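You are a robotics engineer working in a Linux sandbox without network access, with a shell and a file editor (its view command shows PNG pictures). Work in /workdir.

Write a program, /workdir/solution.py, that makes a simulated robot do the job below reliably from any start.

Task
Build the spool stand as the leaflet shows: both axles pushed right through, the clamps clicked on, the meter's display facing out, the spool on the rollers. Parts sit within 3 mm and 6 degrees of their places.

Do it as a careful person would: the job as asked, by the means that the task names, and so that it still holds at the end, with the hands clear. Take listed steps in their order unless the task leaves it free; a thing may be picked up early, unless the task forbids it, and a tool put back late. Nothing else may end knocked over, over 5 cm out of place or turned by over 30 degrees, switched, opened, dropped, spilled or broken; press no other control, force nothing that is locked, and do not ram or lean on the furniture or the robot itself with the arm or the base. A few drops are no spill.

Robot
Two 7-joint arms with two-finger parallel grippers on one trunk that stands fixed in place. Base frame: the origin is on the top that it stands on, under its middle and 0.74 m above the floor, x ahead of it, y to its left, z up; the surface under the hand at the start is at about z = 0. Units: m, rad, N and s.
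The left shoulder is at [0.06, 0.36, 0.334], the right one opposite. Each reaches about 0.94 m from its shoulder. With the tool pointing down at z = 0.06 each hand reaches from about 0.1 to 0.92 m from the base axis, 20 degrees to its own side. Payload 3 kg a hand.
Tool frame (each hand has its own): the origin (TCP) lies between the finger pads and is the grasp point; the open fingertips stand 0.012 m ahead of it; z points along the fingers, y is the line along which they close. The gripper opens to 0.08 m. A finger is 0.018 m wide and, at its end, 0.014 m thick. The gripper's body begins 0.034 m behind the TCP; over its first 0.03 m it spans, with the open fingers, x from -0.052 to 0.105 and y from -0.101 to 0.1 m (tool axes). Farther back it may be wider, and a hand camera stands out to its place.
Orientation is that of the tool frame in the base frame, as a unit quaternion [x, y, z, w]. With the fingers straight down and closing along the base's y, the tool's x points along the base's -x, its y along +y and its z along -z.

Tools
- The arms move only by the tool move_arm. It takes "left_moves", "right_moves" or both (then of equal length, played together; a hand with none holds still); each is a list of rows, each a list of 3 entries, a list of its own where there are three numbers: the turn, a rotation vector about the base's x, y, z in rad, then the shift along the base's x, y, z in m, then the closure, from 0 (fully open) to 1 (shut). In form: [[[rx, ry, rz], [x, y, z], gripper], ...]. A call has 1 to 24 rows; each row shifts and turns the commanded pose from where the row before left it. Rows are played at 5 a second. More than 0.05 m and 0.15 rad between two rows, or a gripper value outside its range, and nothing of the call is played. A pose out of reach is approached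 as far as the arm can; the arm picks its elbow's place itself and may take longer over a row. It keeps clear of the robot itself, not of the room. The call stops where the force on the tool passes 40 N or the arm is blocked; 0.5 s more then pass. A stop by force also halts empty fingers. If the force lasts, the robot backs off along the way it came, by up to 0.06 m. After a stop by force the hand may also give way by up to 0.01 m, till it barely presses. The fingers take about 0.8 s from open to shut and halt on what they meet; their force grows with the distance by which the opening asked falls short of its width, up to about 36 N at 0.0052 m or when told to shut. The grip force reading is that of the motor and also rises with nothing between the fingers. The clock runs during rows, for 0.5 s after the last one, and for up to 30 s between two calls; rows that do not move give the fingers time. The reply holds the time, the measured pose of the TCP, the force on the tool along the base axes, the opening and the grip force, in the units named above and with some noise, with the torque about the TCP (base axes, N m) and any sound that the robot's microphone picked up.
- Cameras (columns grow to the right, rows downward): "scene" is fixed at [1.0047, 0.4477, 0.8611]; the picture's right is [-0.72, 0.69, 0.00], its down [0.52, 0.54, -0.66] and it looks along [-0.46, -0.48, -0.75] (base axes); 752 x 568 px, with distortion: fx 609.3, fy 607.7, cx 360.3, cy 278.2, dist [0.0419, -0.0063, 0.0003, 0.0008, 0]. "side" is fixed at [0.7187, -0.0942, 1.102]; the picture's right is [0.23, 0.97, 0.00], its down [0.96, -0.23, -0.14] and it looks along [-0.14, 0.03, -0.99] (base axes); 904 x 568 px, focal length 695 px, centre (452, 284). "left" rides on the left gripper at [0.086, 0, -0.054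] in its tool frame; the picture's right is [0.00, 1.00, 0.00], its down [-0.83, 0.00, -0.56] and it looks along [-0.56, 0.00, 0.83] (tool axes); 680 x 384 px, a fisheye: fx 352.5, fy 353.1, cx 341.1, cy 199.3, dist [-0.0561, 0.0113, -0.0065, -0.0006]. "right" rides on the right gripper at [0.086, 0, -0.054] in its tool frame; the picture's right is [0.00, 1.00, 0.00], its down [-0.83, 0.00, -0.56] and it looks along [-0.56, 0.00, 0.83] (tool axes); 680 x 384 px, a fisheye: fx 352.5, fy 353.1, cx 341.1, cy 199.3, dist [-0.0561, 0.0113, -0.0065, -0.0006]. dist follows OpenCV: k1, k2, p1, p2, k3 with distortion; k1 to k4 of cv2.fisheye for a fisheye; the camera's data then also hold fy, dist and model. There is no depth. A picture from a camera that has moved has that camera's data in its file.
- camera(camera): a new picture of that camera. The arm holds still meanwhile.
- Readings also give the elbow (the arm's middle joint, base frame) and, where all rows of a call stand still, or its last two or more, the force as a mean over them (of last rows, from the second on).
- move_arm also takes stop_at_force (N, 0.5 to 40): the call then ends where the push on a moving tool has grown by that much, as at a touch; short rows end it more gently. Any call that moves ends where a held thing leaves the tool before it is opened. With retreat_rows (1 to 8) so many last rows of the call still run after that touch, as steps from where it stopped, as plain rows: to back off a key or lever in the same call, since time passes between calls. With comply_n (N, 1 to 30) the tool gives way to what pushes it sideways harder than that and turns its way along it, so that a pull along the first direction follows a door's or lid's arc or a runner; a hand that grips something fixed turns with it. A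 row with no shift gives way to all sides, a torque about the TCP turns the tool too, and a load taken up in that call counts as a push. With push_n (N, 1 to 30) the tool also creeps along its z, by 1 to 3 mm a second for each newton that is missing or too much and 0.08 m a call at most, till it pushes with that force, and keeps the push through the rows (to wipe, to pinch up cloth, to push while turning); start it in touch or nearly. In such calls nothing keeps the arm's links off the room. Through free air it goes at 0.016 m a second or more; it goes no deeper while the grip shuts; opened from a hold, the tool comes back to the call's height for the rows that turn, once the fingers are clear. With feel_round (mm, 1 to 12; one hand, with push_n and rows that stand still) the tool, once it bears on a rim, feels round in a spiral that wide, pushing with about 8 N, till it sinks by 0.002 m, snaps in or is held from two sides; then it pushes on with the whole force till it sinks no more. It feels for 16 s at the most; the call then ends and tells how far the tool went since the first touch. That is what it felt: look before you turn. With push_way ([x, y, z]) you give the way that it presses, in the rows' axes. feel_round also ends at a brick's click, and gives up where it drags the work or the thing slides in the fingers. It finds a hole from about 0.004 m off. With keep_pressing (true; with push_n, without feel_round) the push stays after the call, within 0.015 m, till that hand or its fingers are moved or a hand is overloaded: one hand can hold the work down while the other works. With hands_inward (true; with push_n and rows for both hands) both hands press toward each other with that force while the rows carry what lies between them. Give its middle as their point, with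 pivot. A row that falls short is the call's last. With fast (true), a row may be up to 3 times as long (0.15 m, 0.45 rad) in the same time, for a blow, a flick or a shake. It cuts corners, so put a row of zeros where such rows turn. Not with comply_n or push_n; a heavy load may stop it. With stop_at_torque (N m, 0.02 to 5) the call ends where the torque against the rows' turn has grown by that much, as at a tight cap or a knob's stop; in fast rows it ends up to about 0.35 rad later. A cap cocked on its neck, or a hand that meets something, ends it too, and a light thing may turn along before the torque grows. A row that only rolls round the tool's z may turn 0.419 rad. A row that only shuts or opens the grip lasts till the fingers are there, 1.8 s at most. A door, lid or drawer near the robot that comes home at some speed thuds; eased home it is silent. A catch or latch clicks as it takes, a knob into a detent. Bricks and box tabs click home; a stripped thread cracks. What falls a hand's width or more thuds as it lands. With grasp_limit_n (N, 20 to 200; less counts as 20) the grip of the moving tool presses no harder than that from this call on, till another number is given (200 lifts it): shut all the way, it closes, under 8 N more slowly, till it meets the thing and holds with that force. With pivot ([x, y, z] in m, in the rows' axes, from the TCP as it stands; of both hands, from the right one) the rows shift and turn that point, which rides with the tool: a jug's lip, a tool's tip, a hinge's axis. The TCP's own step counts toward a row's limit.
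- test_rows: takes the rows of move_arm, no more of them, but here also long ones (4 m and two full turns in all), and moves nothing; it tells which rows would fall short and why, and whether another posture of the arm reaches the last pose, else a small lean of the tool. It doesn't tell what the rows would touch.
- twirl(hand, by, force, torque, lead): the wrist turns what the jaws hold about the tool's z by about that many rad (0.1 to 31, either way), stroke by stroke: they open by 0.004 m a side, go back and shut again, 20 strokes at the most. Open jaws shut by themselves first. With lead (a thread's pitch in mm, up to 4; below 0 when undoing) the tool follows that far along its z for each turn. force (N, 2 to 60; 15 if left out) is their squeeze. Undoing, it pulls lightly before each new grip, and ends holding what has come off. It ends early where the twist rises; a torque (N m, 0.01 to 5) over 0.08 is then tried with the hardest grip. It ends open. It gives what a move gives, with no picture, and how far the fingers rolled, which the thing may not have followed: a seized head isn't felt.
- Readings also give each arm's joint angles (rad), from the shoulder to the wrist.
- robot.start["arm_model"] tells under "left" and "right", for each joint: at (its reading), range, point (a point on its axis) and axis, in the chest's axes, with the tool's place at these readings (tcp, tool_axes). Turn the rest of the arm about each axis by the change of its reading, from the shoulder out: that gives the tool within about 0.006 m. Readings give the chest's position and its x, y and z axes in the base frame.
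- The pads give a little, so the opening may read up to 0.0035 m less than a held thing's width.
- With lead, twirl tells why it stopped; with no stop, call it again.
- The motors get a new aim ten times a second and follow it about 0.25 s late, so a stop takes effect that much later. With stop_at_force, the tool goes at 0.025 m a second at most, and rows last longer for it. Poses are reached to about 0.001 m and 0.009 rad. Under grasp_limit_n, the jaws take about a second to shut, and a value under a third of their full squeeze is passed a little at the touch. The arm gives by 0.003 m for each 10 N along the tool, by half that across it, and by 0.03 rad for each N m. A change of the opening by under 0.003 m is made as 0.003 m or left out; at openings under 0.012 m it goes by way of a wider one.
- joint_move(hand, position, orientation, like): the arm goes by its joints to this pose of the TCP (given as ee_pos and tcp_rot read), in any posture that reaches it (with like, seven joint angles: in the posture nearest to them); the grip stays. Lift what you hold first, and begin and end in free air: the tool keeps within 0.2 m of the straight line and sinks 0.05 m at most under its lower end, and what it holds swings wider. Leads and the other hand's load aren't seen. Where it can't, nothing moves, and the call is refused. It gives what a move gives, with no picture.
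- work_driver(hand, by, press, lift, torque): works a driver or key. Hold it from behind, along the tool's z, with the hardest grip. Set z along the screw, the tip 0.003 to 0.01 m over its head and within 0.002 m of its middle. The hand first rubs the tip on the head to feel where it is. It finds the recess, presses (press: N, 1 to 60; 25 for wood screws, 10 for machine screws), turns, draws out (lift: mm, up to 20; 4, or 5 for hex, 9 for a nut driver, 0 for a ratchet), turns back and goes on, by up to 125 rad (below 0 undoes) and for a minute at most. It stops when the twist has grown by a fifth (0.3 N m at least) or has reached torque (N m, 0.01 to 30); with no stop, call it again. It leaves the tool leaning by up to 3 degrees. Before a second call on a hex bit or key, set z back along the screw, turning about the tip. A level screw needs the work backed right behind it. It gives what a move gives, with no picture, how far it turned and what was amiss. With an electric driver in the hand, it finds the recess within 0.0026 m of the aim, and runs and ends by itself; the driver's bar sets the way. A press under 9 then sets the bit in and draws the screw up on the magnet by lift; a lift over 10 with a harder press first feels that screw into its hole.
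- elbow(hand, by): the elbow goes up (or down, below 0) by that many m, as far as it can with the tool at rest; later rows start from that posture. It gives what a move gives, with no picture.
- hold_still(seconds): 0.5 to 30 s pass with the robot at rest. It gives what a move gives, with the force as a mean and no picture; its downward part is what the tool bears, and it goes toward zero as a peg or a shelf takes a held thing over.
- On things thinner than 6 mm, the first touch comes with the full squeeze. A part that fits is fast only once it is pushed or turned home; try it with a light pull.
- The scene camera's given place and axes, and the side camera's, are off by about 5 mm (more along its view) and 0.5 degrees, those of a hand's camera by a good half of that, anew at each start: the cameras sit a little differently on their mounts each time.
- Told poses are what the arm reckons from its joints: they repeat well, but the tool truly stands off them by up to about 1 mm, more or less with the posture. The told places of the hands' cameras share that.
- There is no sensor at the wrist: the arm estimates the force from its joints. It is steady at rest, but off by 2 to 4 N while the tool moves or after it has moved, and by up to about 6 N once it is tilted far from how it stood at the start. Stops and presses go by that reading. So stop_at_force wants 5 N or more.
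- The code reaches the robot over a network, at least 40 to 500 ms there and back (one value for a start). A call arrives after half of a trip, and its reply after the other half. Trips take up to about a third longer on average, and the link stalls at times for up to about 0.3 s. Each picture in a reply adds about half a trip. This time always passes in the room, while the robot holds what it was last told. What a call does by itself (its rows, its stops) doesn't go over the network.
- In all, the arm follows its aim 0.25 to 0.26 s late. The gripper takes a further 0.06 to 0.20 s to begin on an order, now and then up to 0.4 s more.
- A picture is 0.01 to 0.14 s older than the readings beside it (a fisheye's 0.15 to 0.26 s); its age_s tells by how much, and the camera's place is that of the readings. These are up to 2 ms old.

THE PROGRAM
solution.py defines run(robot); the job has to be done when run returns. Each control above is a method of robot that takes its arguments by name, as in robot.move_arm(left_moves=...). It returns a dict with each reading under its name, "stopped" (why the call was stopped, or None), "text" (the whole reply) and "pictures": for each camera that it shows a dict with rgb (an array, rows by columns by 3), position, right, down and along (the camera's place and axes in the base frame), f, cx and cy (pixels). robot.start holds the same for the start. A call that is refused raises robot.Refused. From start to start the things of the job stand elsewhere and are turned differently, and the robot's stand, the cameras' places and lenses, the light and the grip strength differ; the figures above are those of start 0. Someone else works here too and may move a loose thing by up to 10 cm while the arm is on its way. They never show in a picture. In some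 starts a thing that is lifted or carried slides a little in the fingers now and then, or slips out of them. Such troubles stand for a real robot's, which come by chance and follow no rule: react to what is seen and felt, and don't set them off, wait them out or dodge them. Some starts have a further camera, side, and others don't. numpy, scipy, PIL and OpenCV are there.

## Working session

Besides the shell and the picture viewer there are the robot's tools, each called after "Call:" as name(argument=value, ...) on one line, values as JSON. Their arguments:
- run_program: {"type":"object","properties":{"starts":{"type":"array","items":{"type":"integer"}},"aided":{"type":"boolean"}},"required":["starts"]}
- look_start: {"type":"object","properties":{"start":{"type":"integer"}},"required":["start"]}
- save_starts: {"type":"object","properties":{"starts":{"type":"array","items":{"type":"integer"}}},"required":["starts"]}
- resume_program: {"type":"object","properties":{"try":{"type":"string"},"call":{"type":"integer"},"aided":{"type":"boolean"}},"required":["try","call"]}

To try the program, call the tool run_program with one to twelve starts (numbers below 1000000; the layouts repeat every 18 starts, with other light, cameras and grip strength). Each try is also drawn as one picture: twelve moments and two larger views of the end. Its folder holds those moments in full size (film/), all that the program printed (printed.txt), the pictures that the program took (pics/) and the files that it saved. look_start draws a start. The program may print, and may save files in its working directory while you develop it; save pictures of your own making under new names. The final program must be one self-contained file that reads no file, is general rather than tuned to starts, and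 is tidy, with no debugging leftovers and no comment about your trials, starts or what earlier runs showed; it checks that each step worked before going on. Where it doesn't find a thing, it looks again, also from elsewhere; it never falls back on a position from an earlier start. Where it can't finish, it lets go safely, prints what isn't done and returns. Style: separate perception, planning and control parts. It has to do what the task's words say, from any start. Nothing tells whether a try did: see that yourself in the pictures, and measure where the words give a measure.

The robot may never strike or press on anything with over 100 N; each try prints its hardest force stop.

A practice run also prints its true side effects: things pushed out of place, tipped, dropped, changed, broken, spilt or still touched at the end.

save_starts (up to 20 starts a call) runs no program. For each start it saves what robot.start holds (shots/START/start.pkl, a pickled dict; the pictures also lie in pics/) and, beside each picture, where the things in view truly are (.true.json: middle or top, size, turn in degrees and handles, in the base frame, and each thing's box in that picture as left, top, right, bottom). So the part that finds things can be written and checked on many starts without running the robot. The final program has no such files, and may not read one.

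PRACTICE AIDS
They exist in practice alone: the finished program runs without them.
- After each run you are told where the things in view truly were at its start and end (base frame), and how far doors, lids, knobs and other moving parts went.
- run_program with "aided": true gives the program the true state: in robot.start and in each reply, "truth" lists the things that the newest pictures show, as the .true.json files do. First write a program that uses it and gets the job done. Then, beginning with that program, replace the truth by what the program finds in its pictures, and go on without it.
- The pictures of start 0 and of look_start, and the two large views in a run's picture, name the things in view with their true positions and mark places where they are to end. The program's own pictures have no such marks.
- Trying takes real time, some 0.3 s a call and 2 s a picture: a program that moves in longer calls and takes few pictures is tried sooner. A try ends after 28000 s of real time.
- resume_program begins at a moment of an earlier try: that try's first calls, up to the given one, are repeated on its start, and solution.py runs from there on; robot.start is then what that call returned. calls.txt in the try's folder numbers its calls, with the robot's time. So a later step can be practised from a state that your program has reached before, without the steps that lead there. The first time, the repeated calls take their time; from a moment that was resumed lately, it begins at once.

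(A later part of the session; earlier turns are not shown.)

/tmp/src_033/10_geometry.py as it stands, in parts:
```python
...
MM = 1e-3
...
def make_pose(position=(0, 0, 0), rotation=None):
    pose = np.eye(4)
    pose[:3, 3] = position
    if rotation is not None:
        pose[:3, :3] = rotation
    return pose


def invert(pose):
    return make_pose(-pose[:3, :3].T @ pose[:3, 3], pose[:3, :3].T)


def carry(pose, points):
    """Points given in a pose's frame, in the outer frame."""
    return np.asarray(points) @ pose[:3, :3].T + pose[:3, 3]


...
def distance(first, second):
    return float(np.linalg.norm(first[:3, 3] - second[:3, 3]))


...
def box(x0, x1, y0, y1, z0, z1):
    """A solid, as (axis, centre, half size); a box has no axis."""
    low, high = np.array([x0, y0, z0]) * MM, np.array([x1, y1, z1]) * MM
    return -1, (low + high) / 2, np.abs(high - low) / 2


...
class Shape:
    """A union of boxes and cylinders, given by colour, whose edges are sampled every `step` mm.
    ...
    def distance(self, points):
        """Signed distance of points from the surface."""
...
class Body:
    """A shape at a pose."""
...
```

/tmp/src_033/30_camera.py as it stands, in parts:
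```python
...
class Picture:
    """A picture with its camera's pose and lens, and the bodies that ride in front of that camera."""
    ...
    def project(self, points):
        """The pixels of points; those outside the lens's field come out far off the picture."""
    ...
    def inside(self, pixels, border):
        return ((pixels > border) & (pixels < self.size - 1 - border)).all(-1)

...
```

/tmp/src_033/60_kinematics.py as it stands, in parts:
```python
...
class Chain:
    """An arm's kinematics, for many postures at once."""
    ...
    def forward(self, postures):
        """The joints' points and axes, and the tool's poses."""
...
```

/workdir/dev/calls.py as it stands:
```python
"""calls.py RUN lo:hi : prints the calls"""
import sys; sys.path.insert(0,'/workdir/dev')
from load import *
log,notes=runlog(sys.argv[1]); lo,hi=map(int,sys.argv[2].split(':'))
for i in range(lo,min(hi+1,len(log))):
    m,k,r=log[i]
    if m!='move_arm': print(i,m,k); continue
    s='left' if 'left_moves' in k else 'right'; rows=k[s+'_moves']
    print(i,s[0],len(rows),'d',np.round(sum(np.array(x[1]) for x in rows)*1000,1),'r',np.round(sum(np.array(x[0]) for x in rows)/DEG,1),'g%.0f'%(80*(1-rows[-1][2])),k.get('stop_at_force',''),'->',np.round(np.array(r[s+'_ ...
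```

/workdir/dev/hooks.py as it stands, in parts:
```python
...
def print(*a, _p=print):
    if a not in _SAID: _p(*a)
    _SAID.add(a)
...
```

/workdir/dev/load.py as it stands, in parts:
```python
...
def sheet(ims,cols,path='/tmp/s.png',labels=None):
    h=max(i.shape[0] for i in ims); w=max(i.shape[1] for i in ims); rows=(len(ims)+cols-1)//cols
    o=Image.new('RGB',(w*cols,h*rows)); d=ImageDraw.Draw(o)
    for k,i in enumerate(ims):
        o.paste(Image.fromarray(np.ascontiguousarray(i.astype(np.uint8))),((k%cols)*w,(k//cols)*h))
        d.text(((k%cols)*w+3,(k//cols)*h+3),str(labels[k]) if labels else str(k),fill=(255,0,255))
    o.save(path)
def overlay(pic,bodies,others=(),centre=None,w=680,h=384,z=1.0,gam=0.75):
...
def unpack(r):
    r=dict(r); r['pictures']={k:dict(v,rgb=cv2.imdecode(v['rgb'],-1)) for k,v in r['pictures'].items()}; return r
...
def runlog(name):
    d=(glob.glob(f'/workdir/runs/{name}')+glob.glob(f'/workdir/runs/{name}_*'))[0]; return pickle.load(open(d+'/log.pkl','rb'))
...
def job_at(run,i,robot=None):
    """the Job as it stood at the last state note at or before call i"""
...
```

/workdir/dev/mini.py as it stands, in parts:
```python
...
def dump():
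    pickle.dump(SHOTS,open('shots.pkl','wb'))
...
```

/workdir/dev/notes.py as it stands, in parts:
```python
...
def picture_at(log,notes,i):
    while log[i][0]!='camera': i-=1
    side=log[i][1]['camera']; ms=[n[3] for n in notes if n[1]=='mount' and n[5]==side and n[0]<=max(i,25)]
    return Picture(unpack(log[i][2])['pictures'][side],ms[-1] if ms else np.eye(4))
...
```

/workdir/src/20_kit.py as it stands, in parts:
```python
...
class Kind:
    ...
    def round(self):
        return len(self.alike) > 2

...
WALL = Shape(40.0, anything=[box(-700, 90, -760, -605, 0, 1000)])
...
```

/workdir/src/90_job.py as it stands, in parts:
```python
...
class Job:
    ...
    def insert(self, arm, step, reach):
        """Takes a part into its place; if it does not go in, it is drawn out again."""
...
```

View /tmp/s.png

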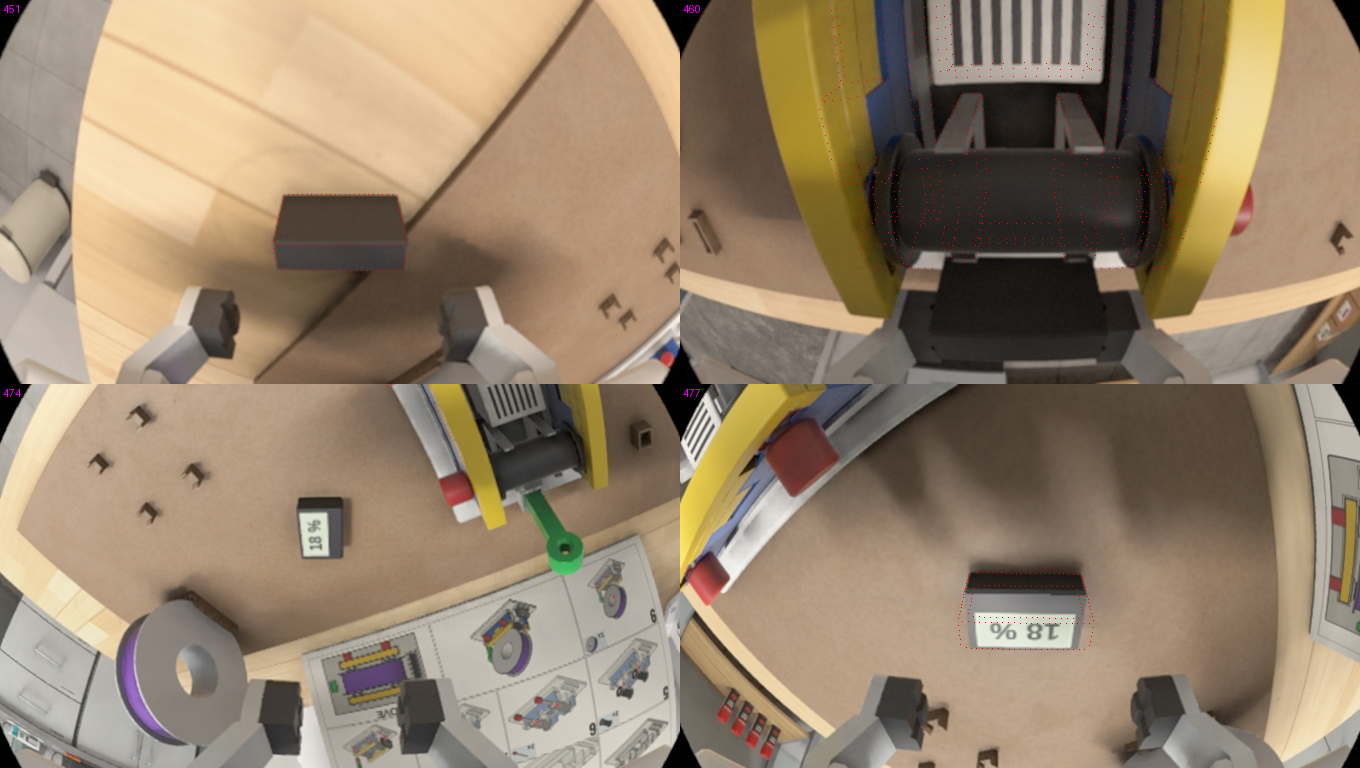

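```bash
cd /workdir; export OMP_NUM_THREADS=1; cat > /tmp/lean.py <<'E'
import sys; sys.path.insert(0,'/workdir/dev')
from load import *
for name,rng in (('033_start62',range(309,321)),('033_start68',range(305,315)),('033_start71',range(371,383)),('033_start70',range(470,481))):
    log,notes=runlog(name); job,step=job_at(name,rng[0]); arm=job.arms[1]; B=invert(job.scene.board)
    print(name,step.kind.name)
    for i in rng:
        if log[i][0] not in('move_arm','elbow'): continue
        r=log[i][2]; q=np.array(r['right_joint angles']); pts,ax,T=arm.chain.forward(q[None])
        P=carry(B,pts[0])*1000; t=B@T[0]
        lean=[l for l in r['text'].split('\n') if 'leant' in l]
        print(i,'tcp',(t[:3,3]*1000).round(),'z',t[:3,2].round(2),'x',t[:3,0].round(2),'wrist',P[4].round(),'p6',P[6].round(),'q4-6',q[4:],lean[0][-12:] if lean else '')
E
python /tmp/lean.py; python dev/calls.py 033_start62 309:320 | grep -v test_rows | cut -c1-150
```

```text
033_start62 axle
310 tcp [  -3. -390.  331.] z [ 0. -0. -1.] x [-1.  0. -0.] wrist [ -91. -377.  537.] p6 [  -4. -390.  431.] q4-6 [ 0.07  1.04 -0.15] 
311 tcp [  -3. -390.  331.] z [ 0. -0. -1.] x [-1.  0. -0.] wrist [ -91. -377.  537.] p6 [  -4. -390.  431.] q4-6 [ 0.07  1.04 -0.15] 
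313 tcp [ -88. -425.  204.] z [ 0.    0.26 -0.97] x [ 0.01 -0.97 -0.26] wrist [-169. -443.  413.] p6 [ -89. -451.  300.] q4-6 [ 0.17  0.77 -2.02] , up to 12 N
314 tcp [ -88. -425.  203.] z [ 0.    0.26 -0.97] x [ 0.01 -0.97 -0.26] wrist [-169. -443.  413.] p6 [ -88. -451.  300.] q4-6 [ 0.17  0.77 -2.02] , up to 17 N
317 tcp [ -74. -332.   78.] z [-0.26 -0.   -0.97] x [-0.97 -0.    0.26] wrist [-106. -335.  300.] p6 [ -48. -332.  174.] q4-6 [0.02 0.58 0.03] , up to 13 N
319 tcp [ -78. -331.   63.] z [-0.25 -0.   -0.97] x [-0.97 -0.    0.25] wrist [-111. -334.  286.] p6 [ -53. -331.  160.] q4-6 [0.02 0.53 0.03] 
320 tcp [ -78. -331.   63.] z [-0.25 -0.   -0.97] x [-0.97 -0.    0.25] wrist [-111. -334.  286.] p6 [ -53. -331.  160.] q4-6 [0.02 0.53 0.03] 
033_start68 axle
305 tcp [  -1. -393.  330.] z [-0. -0. -1.] x [-1. -0.  0.] wrist [ -88. -381.  537.] p6 [  -1. -392.  430.] q4-6 [ 0.03  1.05 -0.12] 
308 tcp [  -1. -393.  330.] z [-0. -0. -1.] x [-1. -0.  0.] wrist [ -88. -381.  537.] p6 [  -1. -392.  430.] q4-6 [ 0.03  1.05 -0.12] 
309 tcp [  -1. -393.  330.] z [-0. -0. -1.] x [-1. -0.  0.] wrist [ -88. -381.  537.] p6 [  -1. -392.  430.] q4-6 [ 0.03  1.05 -0.12] 
311 tcp [ -84. -426.  200.] z [ 0.    0.26 -0.96] x [-0.   -0.96 -0.26] wrist [-165. -447.  409.] p6 [ -84. -452.  297.] q4-6 [ 0.14  0.76 -1.98] g, up to 5 N
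312 tcp [ -84. -426.  200.] z [ 0.    0.26 -0.96] x [-0.   -0.96 -0.26] wrist [-165. -447.  409.] p6 [ -84. -452.  297.] q4-6 [ 0.14  0.76 -1.98] 
033_start71 axle
372 tcp [  -2. -389.  330.] z [ 0.  0. -1.] x [-1.  0. -0.] wrist [ -90. -383.  537.] p6 [  -2. -389.  430.] q4-6 [-0.02  1.04 -0.07] 
373 tcp [  -2. -389.  330.] z [ 0.  0. -1.] x [-1.  0. -0.] wrist [ -90. -383.  537.] p6 [  -2. -389.  430.] q4-6 [-0.02  1.04 -0.07] 
375 tcp [ -85. -424.  203.] z [ 0.    0.26 -0.97] x [ 0.   -0.97 -0.26] wrist [-169. -450.  411.] p6 [ -86. -450.  300.] q4-6 [ 0.03  0.76 -1.9 ] g, up to 9 N
376 tcp [ -86. -424.  203.] z [ 0.    0.26 -0.97] x [ 0.   -0.97 -0.26] wrist [-166. -443.  412.] p6 [ -86. -450.  299.] q4-6 [ 0.16  0.77 -2.  ] , up to 12 N
379 tcp [ -74. -331.   79.] z [-0.25 -0.   -0.97] x [-0.97 -0.01  0.25] wrist [-107. -334.  301.] p6 [ -49. -331.  176.] q4-6 [0.02 0.58 0.02] g, up to 8 N
381 tcp [ -78. -332.   64.] z [-0.25 -0.   -0.97] x [-0.97 -0.01  0.25] wrist [-110. -334.  287.] p6 [ -52. -332.  161.] q4-6 [0.02 0.53 0.02] 
382 tcp [ -76. -332.   65.] z [-0.25 -0.   -0.97] x [-0.97 -0.01  0.25] wrist [-109. -334.  287.] p6 [ -51. -332.  161.] q4-6 [0.02 0.53 0.02] 
033_start70 meter
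470 tcp [-126. -288.  237.] z [ 0.62  0.77 -0.15] x [ 0.4  -0.14  0.9 ] wrist [-280. -412.  344.] p6 [-188. -366.  252.] q4-6 [1.23 1.84 0.93] 
471 tcp [-117. -286.  220.] z [ 0.69  0.72 -0.03] x [ 0.36 -0.32  0.88] wrist [-287. -407.  304.] p6 [-186. -358.  222.] q4-6 [1.36 1.9  0.96] 
472 tcp [-118. -287.  220.] z [ 0.69  0.72 -0.03] x [ 0.36 -0.32  0.88] wrist [-289. -407.  303.] p6 [-187. -359.  222.] q4-6 [1.3  1.81 0.98] 
473 tcp [ -65. -233.  218.] z [ 0.69  0.72 -0.02] x [ 0.36 -0.32  0.88] wrist [-236. -353.  301.] p6 [-134. -305.  220.] q4-6 [1.42 1.7  0.98] 
475 tcp [-118. -287.  220.] z [ 0.69  0.72 -0.03] x [ 0.36 -0.32  0.88] wrist [-288. -407.  303.] p6 [-187. -359.  222.] q4-6 [1.3  1.81 0.98] 
477 tcp [-160. -296.  272.] z [ 0.36  0.78 -0.52] x [0.22 0.48 0.85] wrist [-264. -402.  442.] p6 [-195. -374.  325.] q4-6 [0.78 1.63 0.62] , up to 19 N
478 tcp [-138. -255.  290.] z [ 0.35  0.77 -0.52] x [0.22 0.48 0.85] wrist [-247. -360.  456.] p6 [-173. -333.  342.] q4-6 [0.81 1.58 0.69] 
480 tcp [-223. -310.  330.] z [ 0. -0. -1.] x [-0.71  0.71 -0.  ] wrist [-281. -243.  536.] p6 [-223. -309.  430.] q4-6 [-0.03  1.04 -0.07] 
310 l 20 d [-60.  378.  229.6] r [ -3.5  -6.2 -90.3] g28  -> [479.9 419.8 330.2] F [-0.2, -0.6, -1.5] w27.7  
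311 elbow {'hand': 'left', 'by': 0.3}
313 r 19 d [ -85.3  -36.2 -127.5] r [ 15.8 -12.3  88.7] g24  -> [ 393.7 -435.   203.1] F [-0.2, -1.0, -0.5] w23.8  
314 elbow {'hand': 'right', 'by': 0.3}
315 camera {'camera': 'right'}
317 r 20 d [  13.7   93.1 -125.3] r [-27.6  25.2 -86. ] g30  -> [ 408.8 -342.1   77.5] F [0.1, -2.4, -0.5] w29.6  
318 camera {'camera': 'right'}
319 r 3 d [ -4.8   0.4 -14.4] r [0.  0.  0.2] g30  -> [ 403.6 -341.8   62.6] F [1.2, -2.4, -0.8] w29.6  
320 r 2 d [-0.1 -0.7  0. ] r [0. 0. 0.] g30  -> [ 403.7 -341.8   62.7] F [1.2, -2.4, -0.8] w29.6  
```

```bash
cd /workdir; export OMP_NUM_THREADS=1; cat > /tmp/lean2.py <<'E'
import sys; sys.path.insert(0,'/workdir/dev')
from load import *
from notes import picture_at
ims=[];labs=[]
for name in ('033_start62','033_start70'):
    log,notes=runlog(name); job,step=job_at(name,300); B=job.scene.board
    p=Picture(unpack(log[0][2])['pictures']['scene'])
    im=overlay(p,[Body(WALL,B)],w=752,h=568).copy()
    for q in ((-169,-443,413),(-169,-605,413),(-264,-402,442)):
        u=p.project(carry(B,np.array(q)*MM)); cv2.circle(im,(int(u[0]),int(u[1])),5,(0,255,0),-1)
    ims.append(im); labs.append(name)
sheet(ims,2,labels=labs)
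E
python /tmp/lean2.py
```

```text
(no output)
```

View /tmp/s.png

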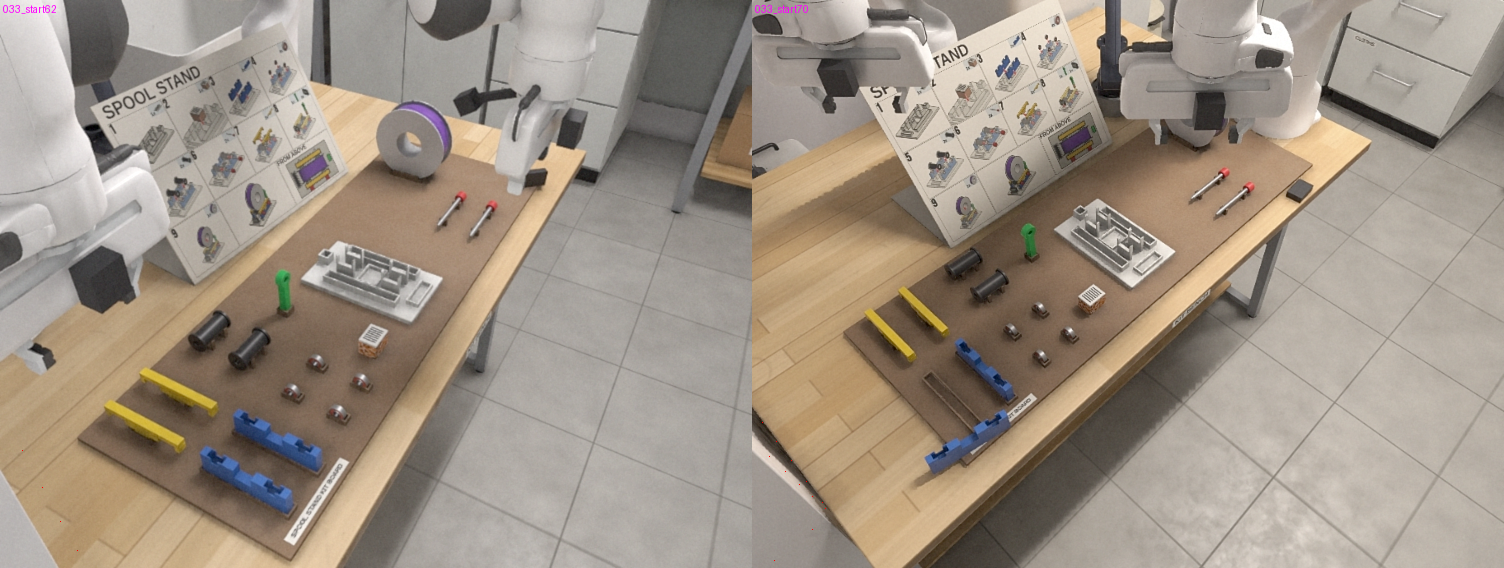

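```bash
cd /workdir; export OMP_NUM_THREADS=1; cat > /tmp/lean3.py <<'E'
import sys; sys.path.insert(0,'/workdir/dev')
from load import *
from notes import picture_at
import os
c=[]
for d in sorted(glob.glob('runs/033_*')+glob.glob('runs/030_*')):
    name=os.path.basename(d); log,notes=runlog(name); B=[n for n in notes if n[1]=='state'][0][5]['board']
    q=carry(B,np.array([(-200,-560,400),(-200,-605,300),(-200,-605,500)])*MM)
    for i,e in enumerate(log):
        for k,v in (e[2].get('pictures') or {}).items():
            p=Picture(dict(v,rgb=np.zeros((384,680,3) if k in('left','right') else (568,752,3))))
            u=p.project(q); n=p.inside(u,5).sum()
            if n>=2: c.append((n,name,i,k,u[0].round()))
print(len(c)); print(c[:20])
pickle.dump(c,open('/tmp/c.pkl','wb'))
E
python /tmp/lean3.py | cut -c1-1500
```

```text
19
[(np.int64(3), '030_start47', 437, 'left', array([366., 339.])), (np.int64(2), '030_start49', 0, 'side', array([ 54., 136.])), (np.int64(3), '030_start49', 361, 'left', array([240., 327.])), (np.int64(3), '030_start51', 416, 'left', array([455., 275.])), (np.int64(3), '030_start51', 425, 'left', array([614., 151.])), (np.int64(3), '030_start51', 434, 'left', array([596., 127.])), (np.int64(2), '030_start51', 442, 'left', array([26., 96.])), (np.int64(3), '030_start52', 441, 'left', array([360., 201.])), (np.int64(2), '030_start57', 0, 'side', array([ 22., 176.])), (np.int64(3), '030_start57', 428, 'left', array([505., 191.])), (np.int64(3), '033_start60', 551, 'left', array([158., 250.])), (np.int64(2), '033_start62', 0, 'side', array([63., 90.])), (np.int64(2), '033_start64', 474, 'left', array([471.,  28.])), (np.int64(2), '033_start64', 485, 'left', array([184., 378.])), (np.int64(3), '033_start64', 507, 'left', array([506., 194.])), (np.int64(3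), '033_start64', 510, 'left', array([548., 133.])), (np.int64(2), '033_start67', 0, 'side', array([ 32., 167.])), (np.int64(3), '033_start70', 468, 'left', array([361., 200.])), (np.int64(2), '033_start71', 0, 'side', array([ 30., 147.]))]
```

```bash
cd /workdir; export OMP_NUM_THREADS=1; cat > /tmp/lean4.py <<'E'
import sys; sys.path.insert(0,'/workdir/dev')
from load import *
from notes import picture_at
ims=[];labs=[]
for name,i in (('030_start47',437),('030_start51',416),('030_start52',441),('033_start64',507),('033_start60',551),('030_start57',428)):
    log,notes=runlog(name); B=[n for n in notes if n[1]=='state'][0][5]['board']
    p=picture_at(log,notes,i); im=overlay(p,[]).copy()
    for z in (0,100,200,300,400,500,600):
      for x in (-400,-300,-200,-100,0,90):
        u=p.project(carry(B,np.array((x,-605,z))*MM)); cv2.circle(im,(int(u[0]),int(u[1])),2,(0,255,0) if z!=400 else (255,0,0),-1)
    ims.append(im); labs.append(f'{name} {i}')
sheet(ims,2,labels=labs)
E
python /tmp/lean4.py
```

```text
(no output)
```

View /tmp/s.png

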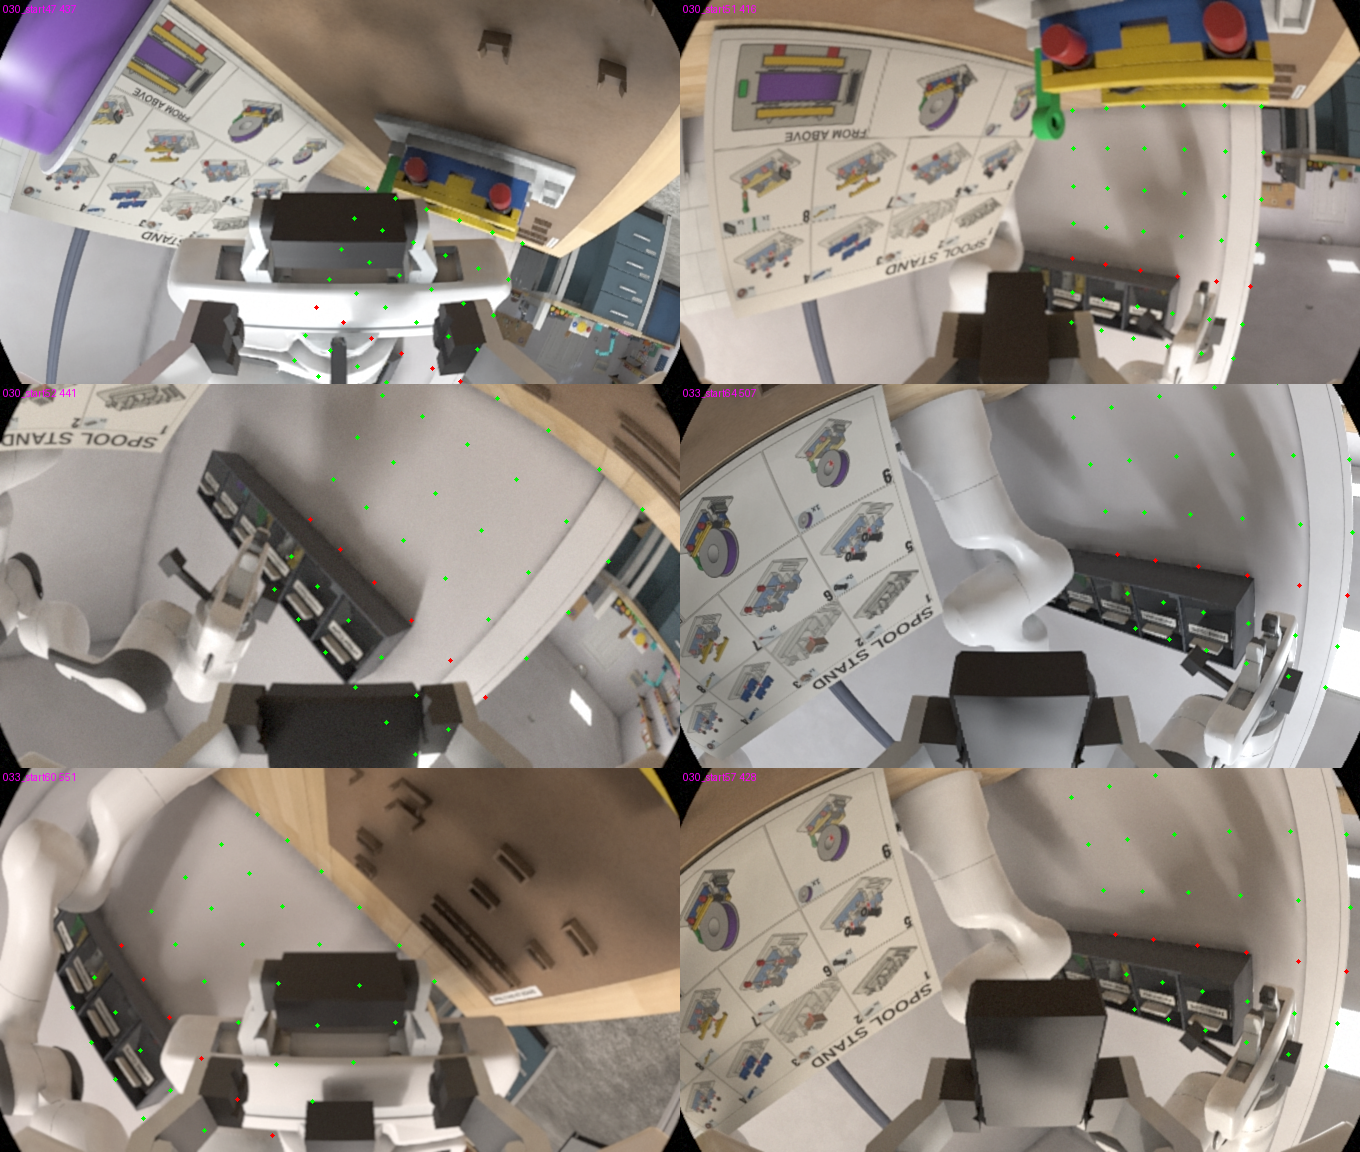

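```bash
cd /workdir; export OMP_NUM_THREADS=1; cat > /tmp/lean5.py <<'E'
import sys; sys.path.insert(0,'/workdir/dev')
from load import *
from notes import picture_at
from scipy.optimize import least_squares
ims=[];labs=[]
box_=eval(sys.argv[1])
S=Shape(4.0,anything=[box(*box_)])
for name,i in (('030_start51',416),('030_start52',441),('033_start64',507),('033_start60',551)):
    log,notes=runlog(name); B=[n for n in notes if n[1]=='state'][0][5]['board']
    p=picture_at(log,notes,i); im=overlay(p,[Body(S,B)],centre=carry(B,np.array((-280,-560,450))*MM),z=2.2,w=680,h=500,gam=0.5)
    ims.append(im); labs.append(f'{name} {i}')
sheet(ims,2,labels=labs)
E
python /tmp/lean5.py "(-700,-95,-605,-520,400,510)"
```

```text
(no output)
```

View /tmp/s.png

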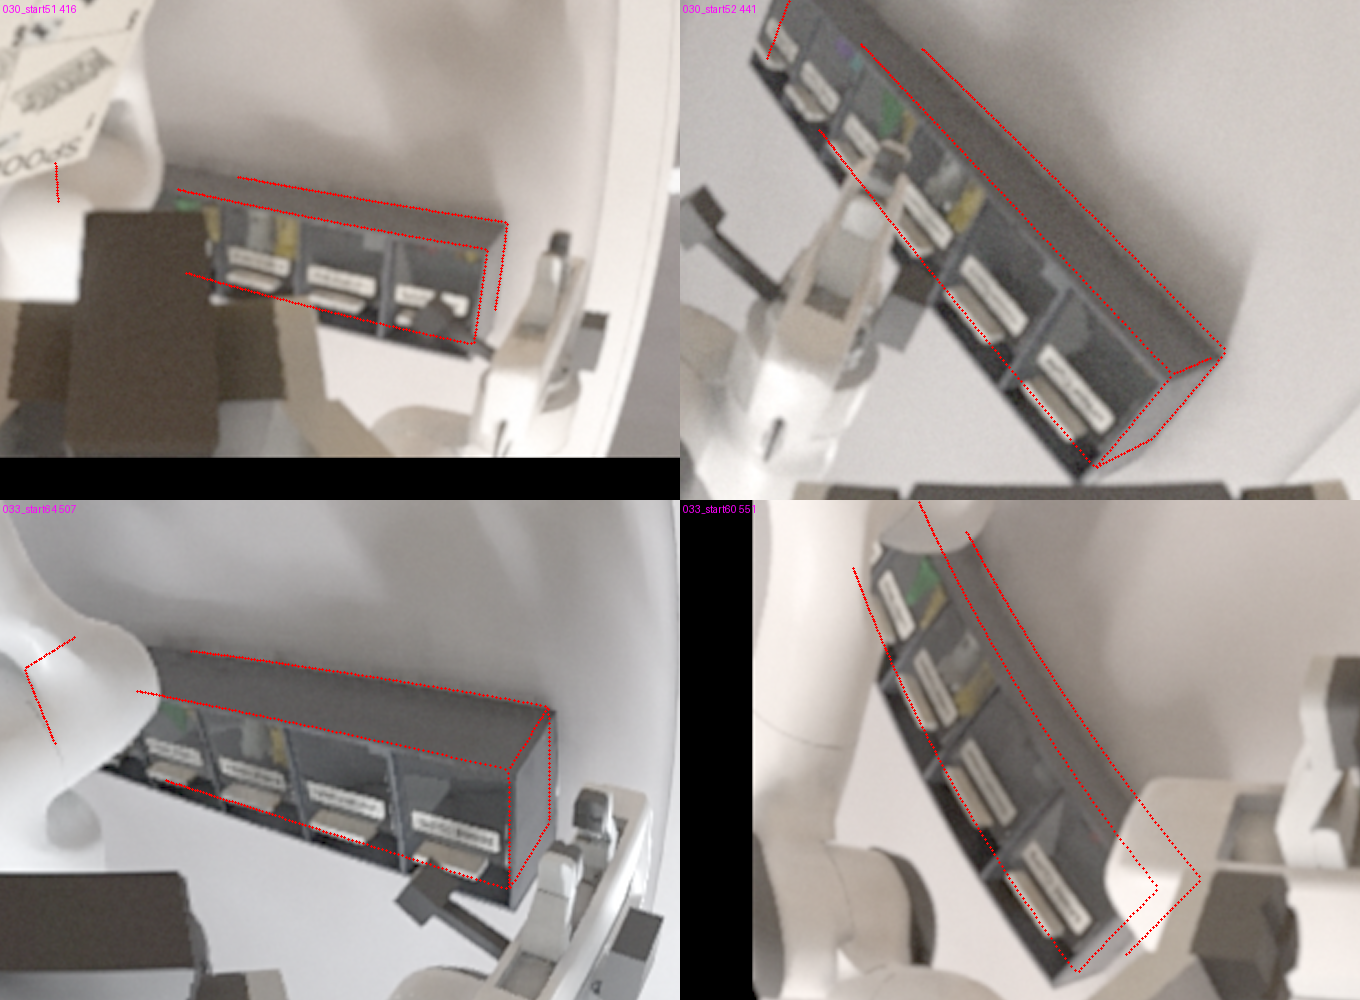

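```bash
cd /workdir; export OMP_NUM_THREADS=1; cat > /tmp/lean6.py <<'E'
import sys; sys.path.insert(0,'/workdir/dev')
from load import *
import os
rows=[]
for d in sorted(glob.glob('runs/02[2-9]_*')+glob.glob('runs/03*')):
    name=os.path.basename(d)
    try: log,notes=runlog(name); B=[n for n in notes if n[1]=='state'][0][5]['board']
    except Exception as e: continue
    st=log[0][2]
    if 'arm_model' not in st: continue
    ch=Chain(st['arm_model']['right'],make_pose(st["chest position"], Rotation.from_matrix(st["chest axes"]).as_matrix().T))
    idx=[i for i,c in enumerate(log) if c[0] in('move_arm','elbow') and 'right_joint angles' in c[2] and ('right_moves' in c[1] or c[1].get('hand')=='right')]
    q=np.array([log[i][2]['right_joint angles'] for i in idx]); P,A,T=ch.forward(q); Bi=invert(B)
    for k,i in enumerate(idx):
        t=log[i][2]['text']; l=[x for x in t.split('\n') if 'leant' in x]
        rows.append((name,i,l[0] if l else '', 'blocked' in t, carry(Bi,P[k]),A[k]@Bi[:3,:3].T,Bi@T[k],q[k]))
pickle.dump(rows,open('/tmp/lean.pkl','wb')); print(len(rows))
E
python /tmp/lean6.py; cat > /tmp/lean7.py <<'E'
import sys; sys.path.insert(0,'/workdir/dev')
from load import *
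rows=pickle.load(open('/tmp/lean.pkl','rb'))
R=Shape(40.0,anything=[box(-700,-93,-605,-515,400,528)])
print((rows[0][4]*1000).round()); print(rows[0][5].round(2))
for r in rows:
    if r[2] and (r[3] or 'wrist' in r[2]):
        P,A=r[4],r[5]; w=P[4]; fa=A[4]
        pts=np.array([P[3],w-0.3*fa,w-0.2*fa,w-0.1*fa,w,w+0.07*A[5],w-0.07*A[5],w-0.1*fa+0.07*A[5],w-0.1*fa-0.07*A[5],P[6]])
        print(r[0],r[1],r[2][10:17],r[2][-5:],'rack',(R.distance(pts)*1000).round().astype(int),'wall',int((pts[:,1].min()+0.605)*1000))
E
python /tmp/lean7.py | cut -c1-160 | head -60
```

```text
15412
[[-419. -348.  334.]
 [-419. -348.  334.]
 [-505. -327.  637.]
 [-427. -339.  660.]
 [ -60. -399.  532.]
 [ -60. -399.  532.]
 [  17. -414.  418.]]
[[ 0.   -0.    1.  ]
 [ 0.24  0.97  0.  ]
 [-0.27  0.07  0.96]
 [ 0.15  0.99 -0.03]
 [ 0.84 -0.14 -0.52]
 [ 0.16  0.99 -0.02]
 [-0.09 -0.   -1.  ]]
024_start0 289 wrist l o 4 N rack [208 184 177 179 212 274 157 249 109 288] wall 198
026_start34 440 forearm  63 N rack [298 202 142  82  75  34 120  75 102 188] wall 104
026_start34 441 forearm  30 N rack [302 206 146  86  69  32 114  80 102 184] wall 109
026_start34 442 forearm  26 N rack [302 207 147  87  69  34 114  81 103 185] wall 111
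026_start34 443 forearm  38 N rack [303 208 148  88  66  32 111  83 103 183] wall 112
026_start34 444 forearm  31 N rack [306 212 151  91  61  33 106  86 103 179] wall 115
027_start43 892 forearm  34 N rack [117 114 135 174 222 242 217 188 165 351] wall 155
027_start43 893 forearm  40 N rack [127 130 149 189 233 256 223 207 173 358] wall 163
027_start43 894 forearm  24 N rack [129 148 169 215 271 314 241 267 176 370] wall 181
027_start43 903 forearm  23 N rack [113 108 106 146 186 221 161 179 113 281] wall 130
027_start43 905 forearm  44 N rack [127 146 162 207 264 309 232 261 166 357] wall 177
027_start43 914 forearm 100 N rack [133 128 140 173 214 234 208 186 163 339] wall 169
027_start43 916 forearm  32 N rack [127 147 168 215 272 315 241 267 175 369] wall 180
027_start43 925 forearm  21 N rack [113 109 108 149 190 224 165 181 116 283] wall 131
027_start43 927 forearm  39 N rack [127 147 163 209 266 310 235 262 169 358] wall 176
027_start43 936 forearm 136 N rack [128 125 120 154 189 225 162 188 120 280] wall 149
027_start48 329 forearm  28 N rack [138 139 181 246 320 336 320 267 240 374] wall 116
027_start48 446 forearm  17 N rack [113  98 112 170 239 278 216 220 139 344] wall 94
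028_start38 283 forearm  34 N rack [136 135 176 240 315 332 312 264 232 352] wall 98
028_start38 730 forearm  19 N rack [123 109 118 177 246 280 230 221 153 340] wall 78
028_start38 2770 forearm  35 N rack [112  91  68 117 182 213 174 162 103 299] wall 70
028_start38 3833 forearm  40 N rack [125 114 120 170 232 266 217 214 146 343] wall 125
028_start38 3991 forearm  43 N rack [123 103  99 152 218 254 200 200 127 323] wall 71
028_start38 4305 forearm  33 N rack [137 139 182 251 329 360 311 291 225 391] wall 72
028_start39 1203 forearm  16 N rack [112  99 113 176 247 279 234 218 156 341] wall 80
028_start39 1257 forearm  28 N rack [117 113 157 224 298 310 303 241 224 341] wall 115
028_start39 1364 forearm  32 N rack [123 113 109 155 214 252 195 204 126 327] wall 131
030_start52 563 upper a  34 N rack [488 496 576 661 750 756 746 670 657 830] wall 575
030_start52 565 upper a  42 N rack [490 499 575 658 744 747 744 663 657 826] wall 576
030_start56 179 forearm  34 N rack [111  97 109 169 239 269 227 210 151 340] wall 88
030_start56 200 forearm  62 N rack [120 109 130 188 256 267 264 207 190 338] wall 115
033_start62 313 wrist l  12 N rack [188 155 101  83  73 135  13 145  22 119] wall 102
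033_start62 314 wrist l  17 N rack [188 155 101  84  74 135  13 145  22 120] wall 102
033_start62 317 wrist l  13 N rack [205 186 179 180 207 271 150 250 110 295] wall 200
033_start68 311 wrist l o 5 N rack [178 145  91  76  69 131  10 138  14 121] wall 97
033_start70 477 wrist l  19 N rack [432 335 252 180 113 108 117 177 185 159] wall 198
033_start71 375 wrist l o 9 N rack [163 132  78  67  65 128   7 131   4 120] wall 90
033_start71 376 wrist l  12 N rack [186 153  99  81  72 133  11 143  20 120] wall 100
033_start71 379 wrist l o 8 N rack [205 186 178 180 206 270 149 250 110 294] wall 199
```

```bash
cd /workdir; export OMP_NUM_THREADS=1; cat > /tmp/lean7.py <<'E'
import sys; sys.path.insert(0,'/workdir/dev')
from load import *
rows=pickle.load(open('/tmp/lean.pkl','rb'))
R=Shape(40.0,anything=[box(-700,-93,-605,-515,400,528)])
out=[]
for r in rows:
    if not r[2]:
        P,A=r[4],r[5]; w=P[4]; fa=A[4]
        pts=np.array([P[3],w-0.3*fa,w-0.2*fa,w-0.1*fa,w,w+0.07*A[5],w-0.07*A[5],w-0.1*fa+0.07*A[5],w-0.1*fa-0.07*A[5],P[6]])
        out.append(np.r_[R.distance(pts),WALL.distance(pts)]*1000)
out=np.array(out); free=[r for r in rows if not r[2]]
print(np.percentile(out,[0,0.1,1,5],axis=0).round().astype(int))
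new=np.array([r[0]>='030' for r in free]); print(np.percentile(out[new],[0,0.1,1,5],axis=0).round().astype(int))
for k in (0,4,5):
    for j in np.argsort(out[:,k])[:6]: print(k,free[j][0],free[j][1],out[j,:10].round().astype(int),(free[j][6][:3,3]*1000).round(),free[j][7][2])
E
python /tmp/lean7.py | cut -c1-160 | head -60; sed -n 1,12p runs/033_start62/printed.txt | cut -c1-200; ls runs/033_start62
```

```text
[[111  89  63  55  62  62   1  70  -2 118 129 124 147 134 108 102  49 160  65  87]
 [120  98  77  75  72 127  11  97  13 120 170 162 158 152 135 166  68 184  84 124]
 [138 122 107  99 115 150  50 146  47 149 202 190 185 176 163 212 103 224 112 154]
 [172 154 139 137 131 197  63 192  82 159 230 216 210 207 205 254 143 262 145 185]]
[[130 116  71  63  62  72   6  94  -1 118 176 155 154 153 146 147  88 161  89 151]
 [149 131  88  74  69  95   9 116  12 120 189 175 171 164 158 156  96 206 102 152]
 [175 150 122 106 114 150  51 161  45 151 227 209 199 193 174 230 117 244 131 165]
 [195 182 166 157 178 231 124 219  96 238 258 253 245 235 225 292 157 301 167 211]]
0 028_start38 825 [111 139 108  95 105 173  45 157  50 158] [  -2. -386.  327.] -0.789
0 027_start43 904 [113 126 131 177 226 258 200 209 145 308] [   4. -234.  230.] -1.059
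0 028_start39 759 [113  96 126 189 262 282 257 219 180 338] [ 171. -540.  155.] -0.023
0 027_start43 926 [114 128 135 180 229 261 204 212 149 312] [   6. -232.  231.] -1.063
0 028_start39 1337 [115  91  88 134 198 210 211 153 144 312] [ 171. -514.  150.] 0.237
0 027_start43 630 [115 143 111  96 104 172  44 158  53 157] [   2. -390.  329.] -0.787
4 033_start67 307 [157 125  71  63  62 126  12 128  -1 123] [ -81. -426.  198.] -0.639
4 024_start0 286 [157 127  74  65  63 128   7 129   0 120] [ -83. -423.  203.] -0.628
4 033_start61 382 [162 131  77  67  64 128   7 131   3 120] [ -80. -425.  203.] -0.586
4 033_start63 324 [160 130  77  67  64 129   6 131   2 120] [ -86. -424.  203.] -0.593
4 033_start66 327 [176 144  89  74  67 130   6 137  12 118] [ -85. -425.  204.] -0.471
4 033_start67 308 [174 141  87  74  68 131  12 137  12 124] [ -81. -426.  198.] -0.483
5 026_start34 439 [290 194 136  84 103  62 147  70 115 215] [ -16. -341.  182.] 0.075
5 033_start70 470 [394 287 222 162 117  72 164 128 197 210] [-123. -289.  237.] -0.529
5 030_start52 442 [379 271 216 163 139  85 193 121 208 227] [-115. -287.  232.] -0.365
5 033_start70 472 [366 259 207 158 145  92 198 115 204 236] [-116. -288.  220.] -0.264
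5 033_start70 471 [378 270 215 162 144  92 197 118 209 237] [-115. -287.  220.] -0.492
5 033_start70 475 [365 258 207 158 145  92 198 115 204 236] [-115. -287.  220.] -0.25
meter: the meter slipped out of the hand
calls 502 pics 100 cpu 166
calls.txt
film
film.png
log.pkl
pics
printed.txt
solution.py
```

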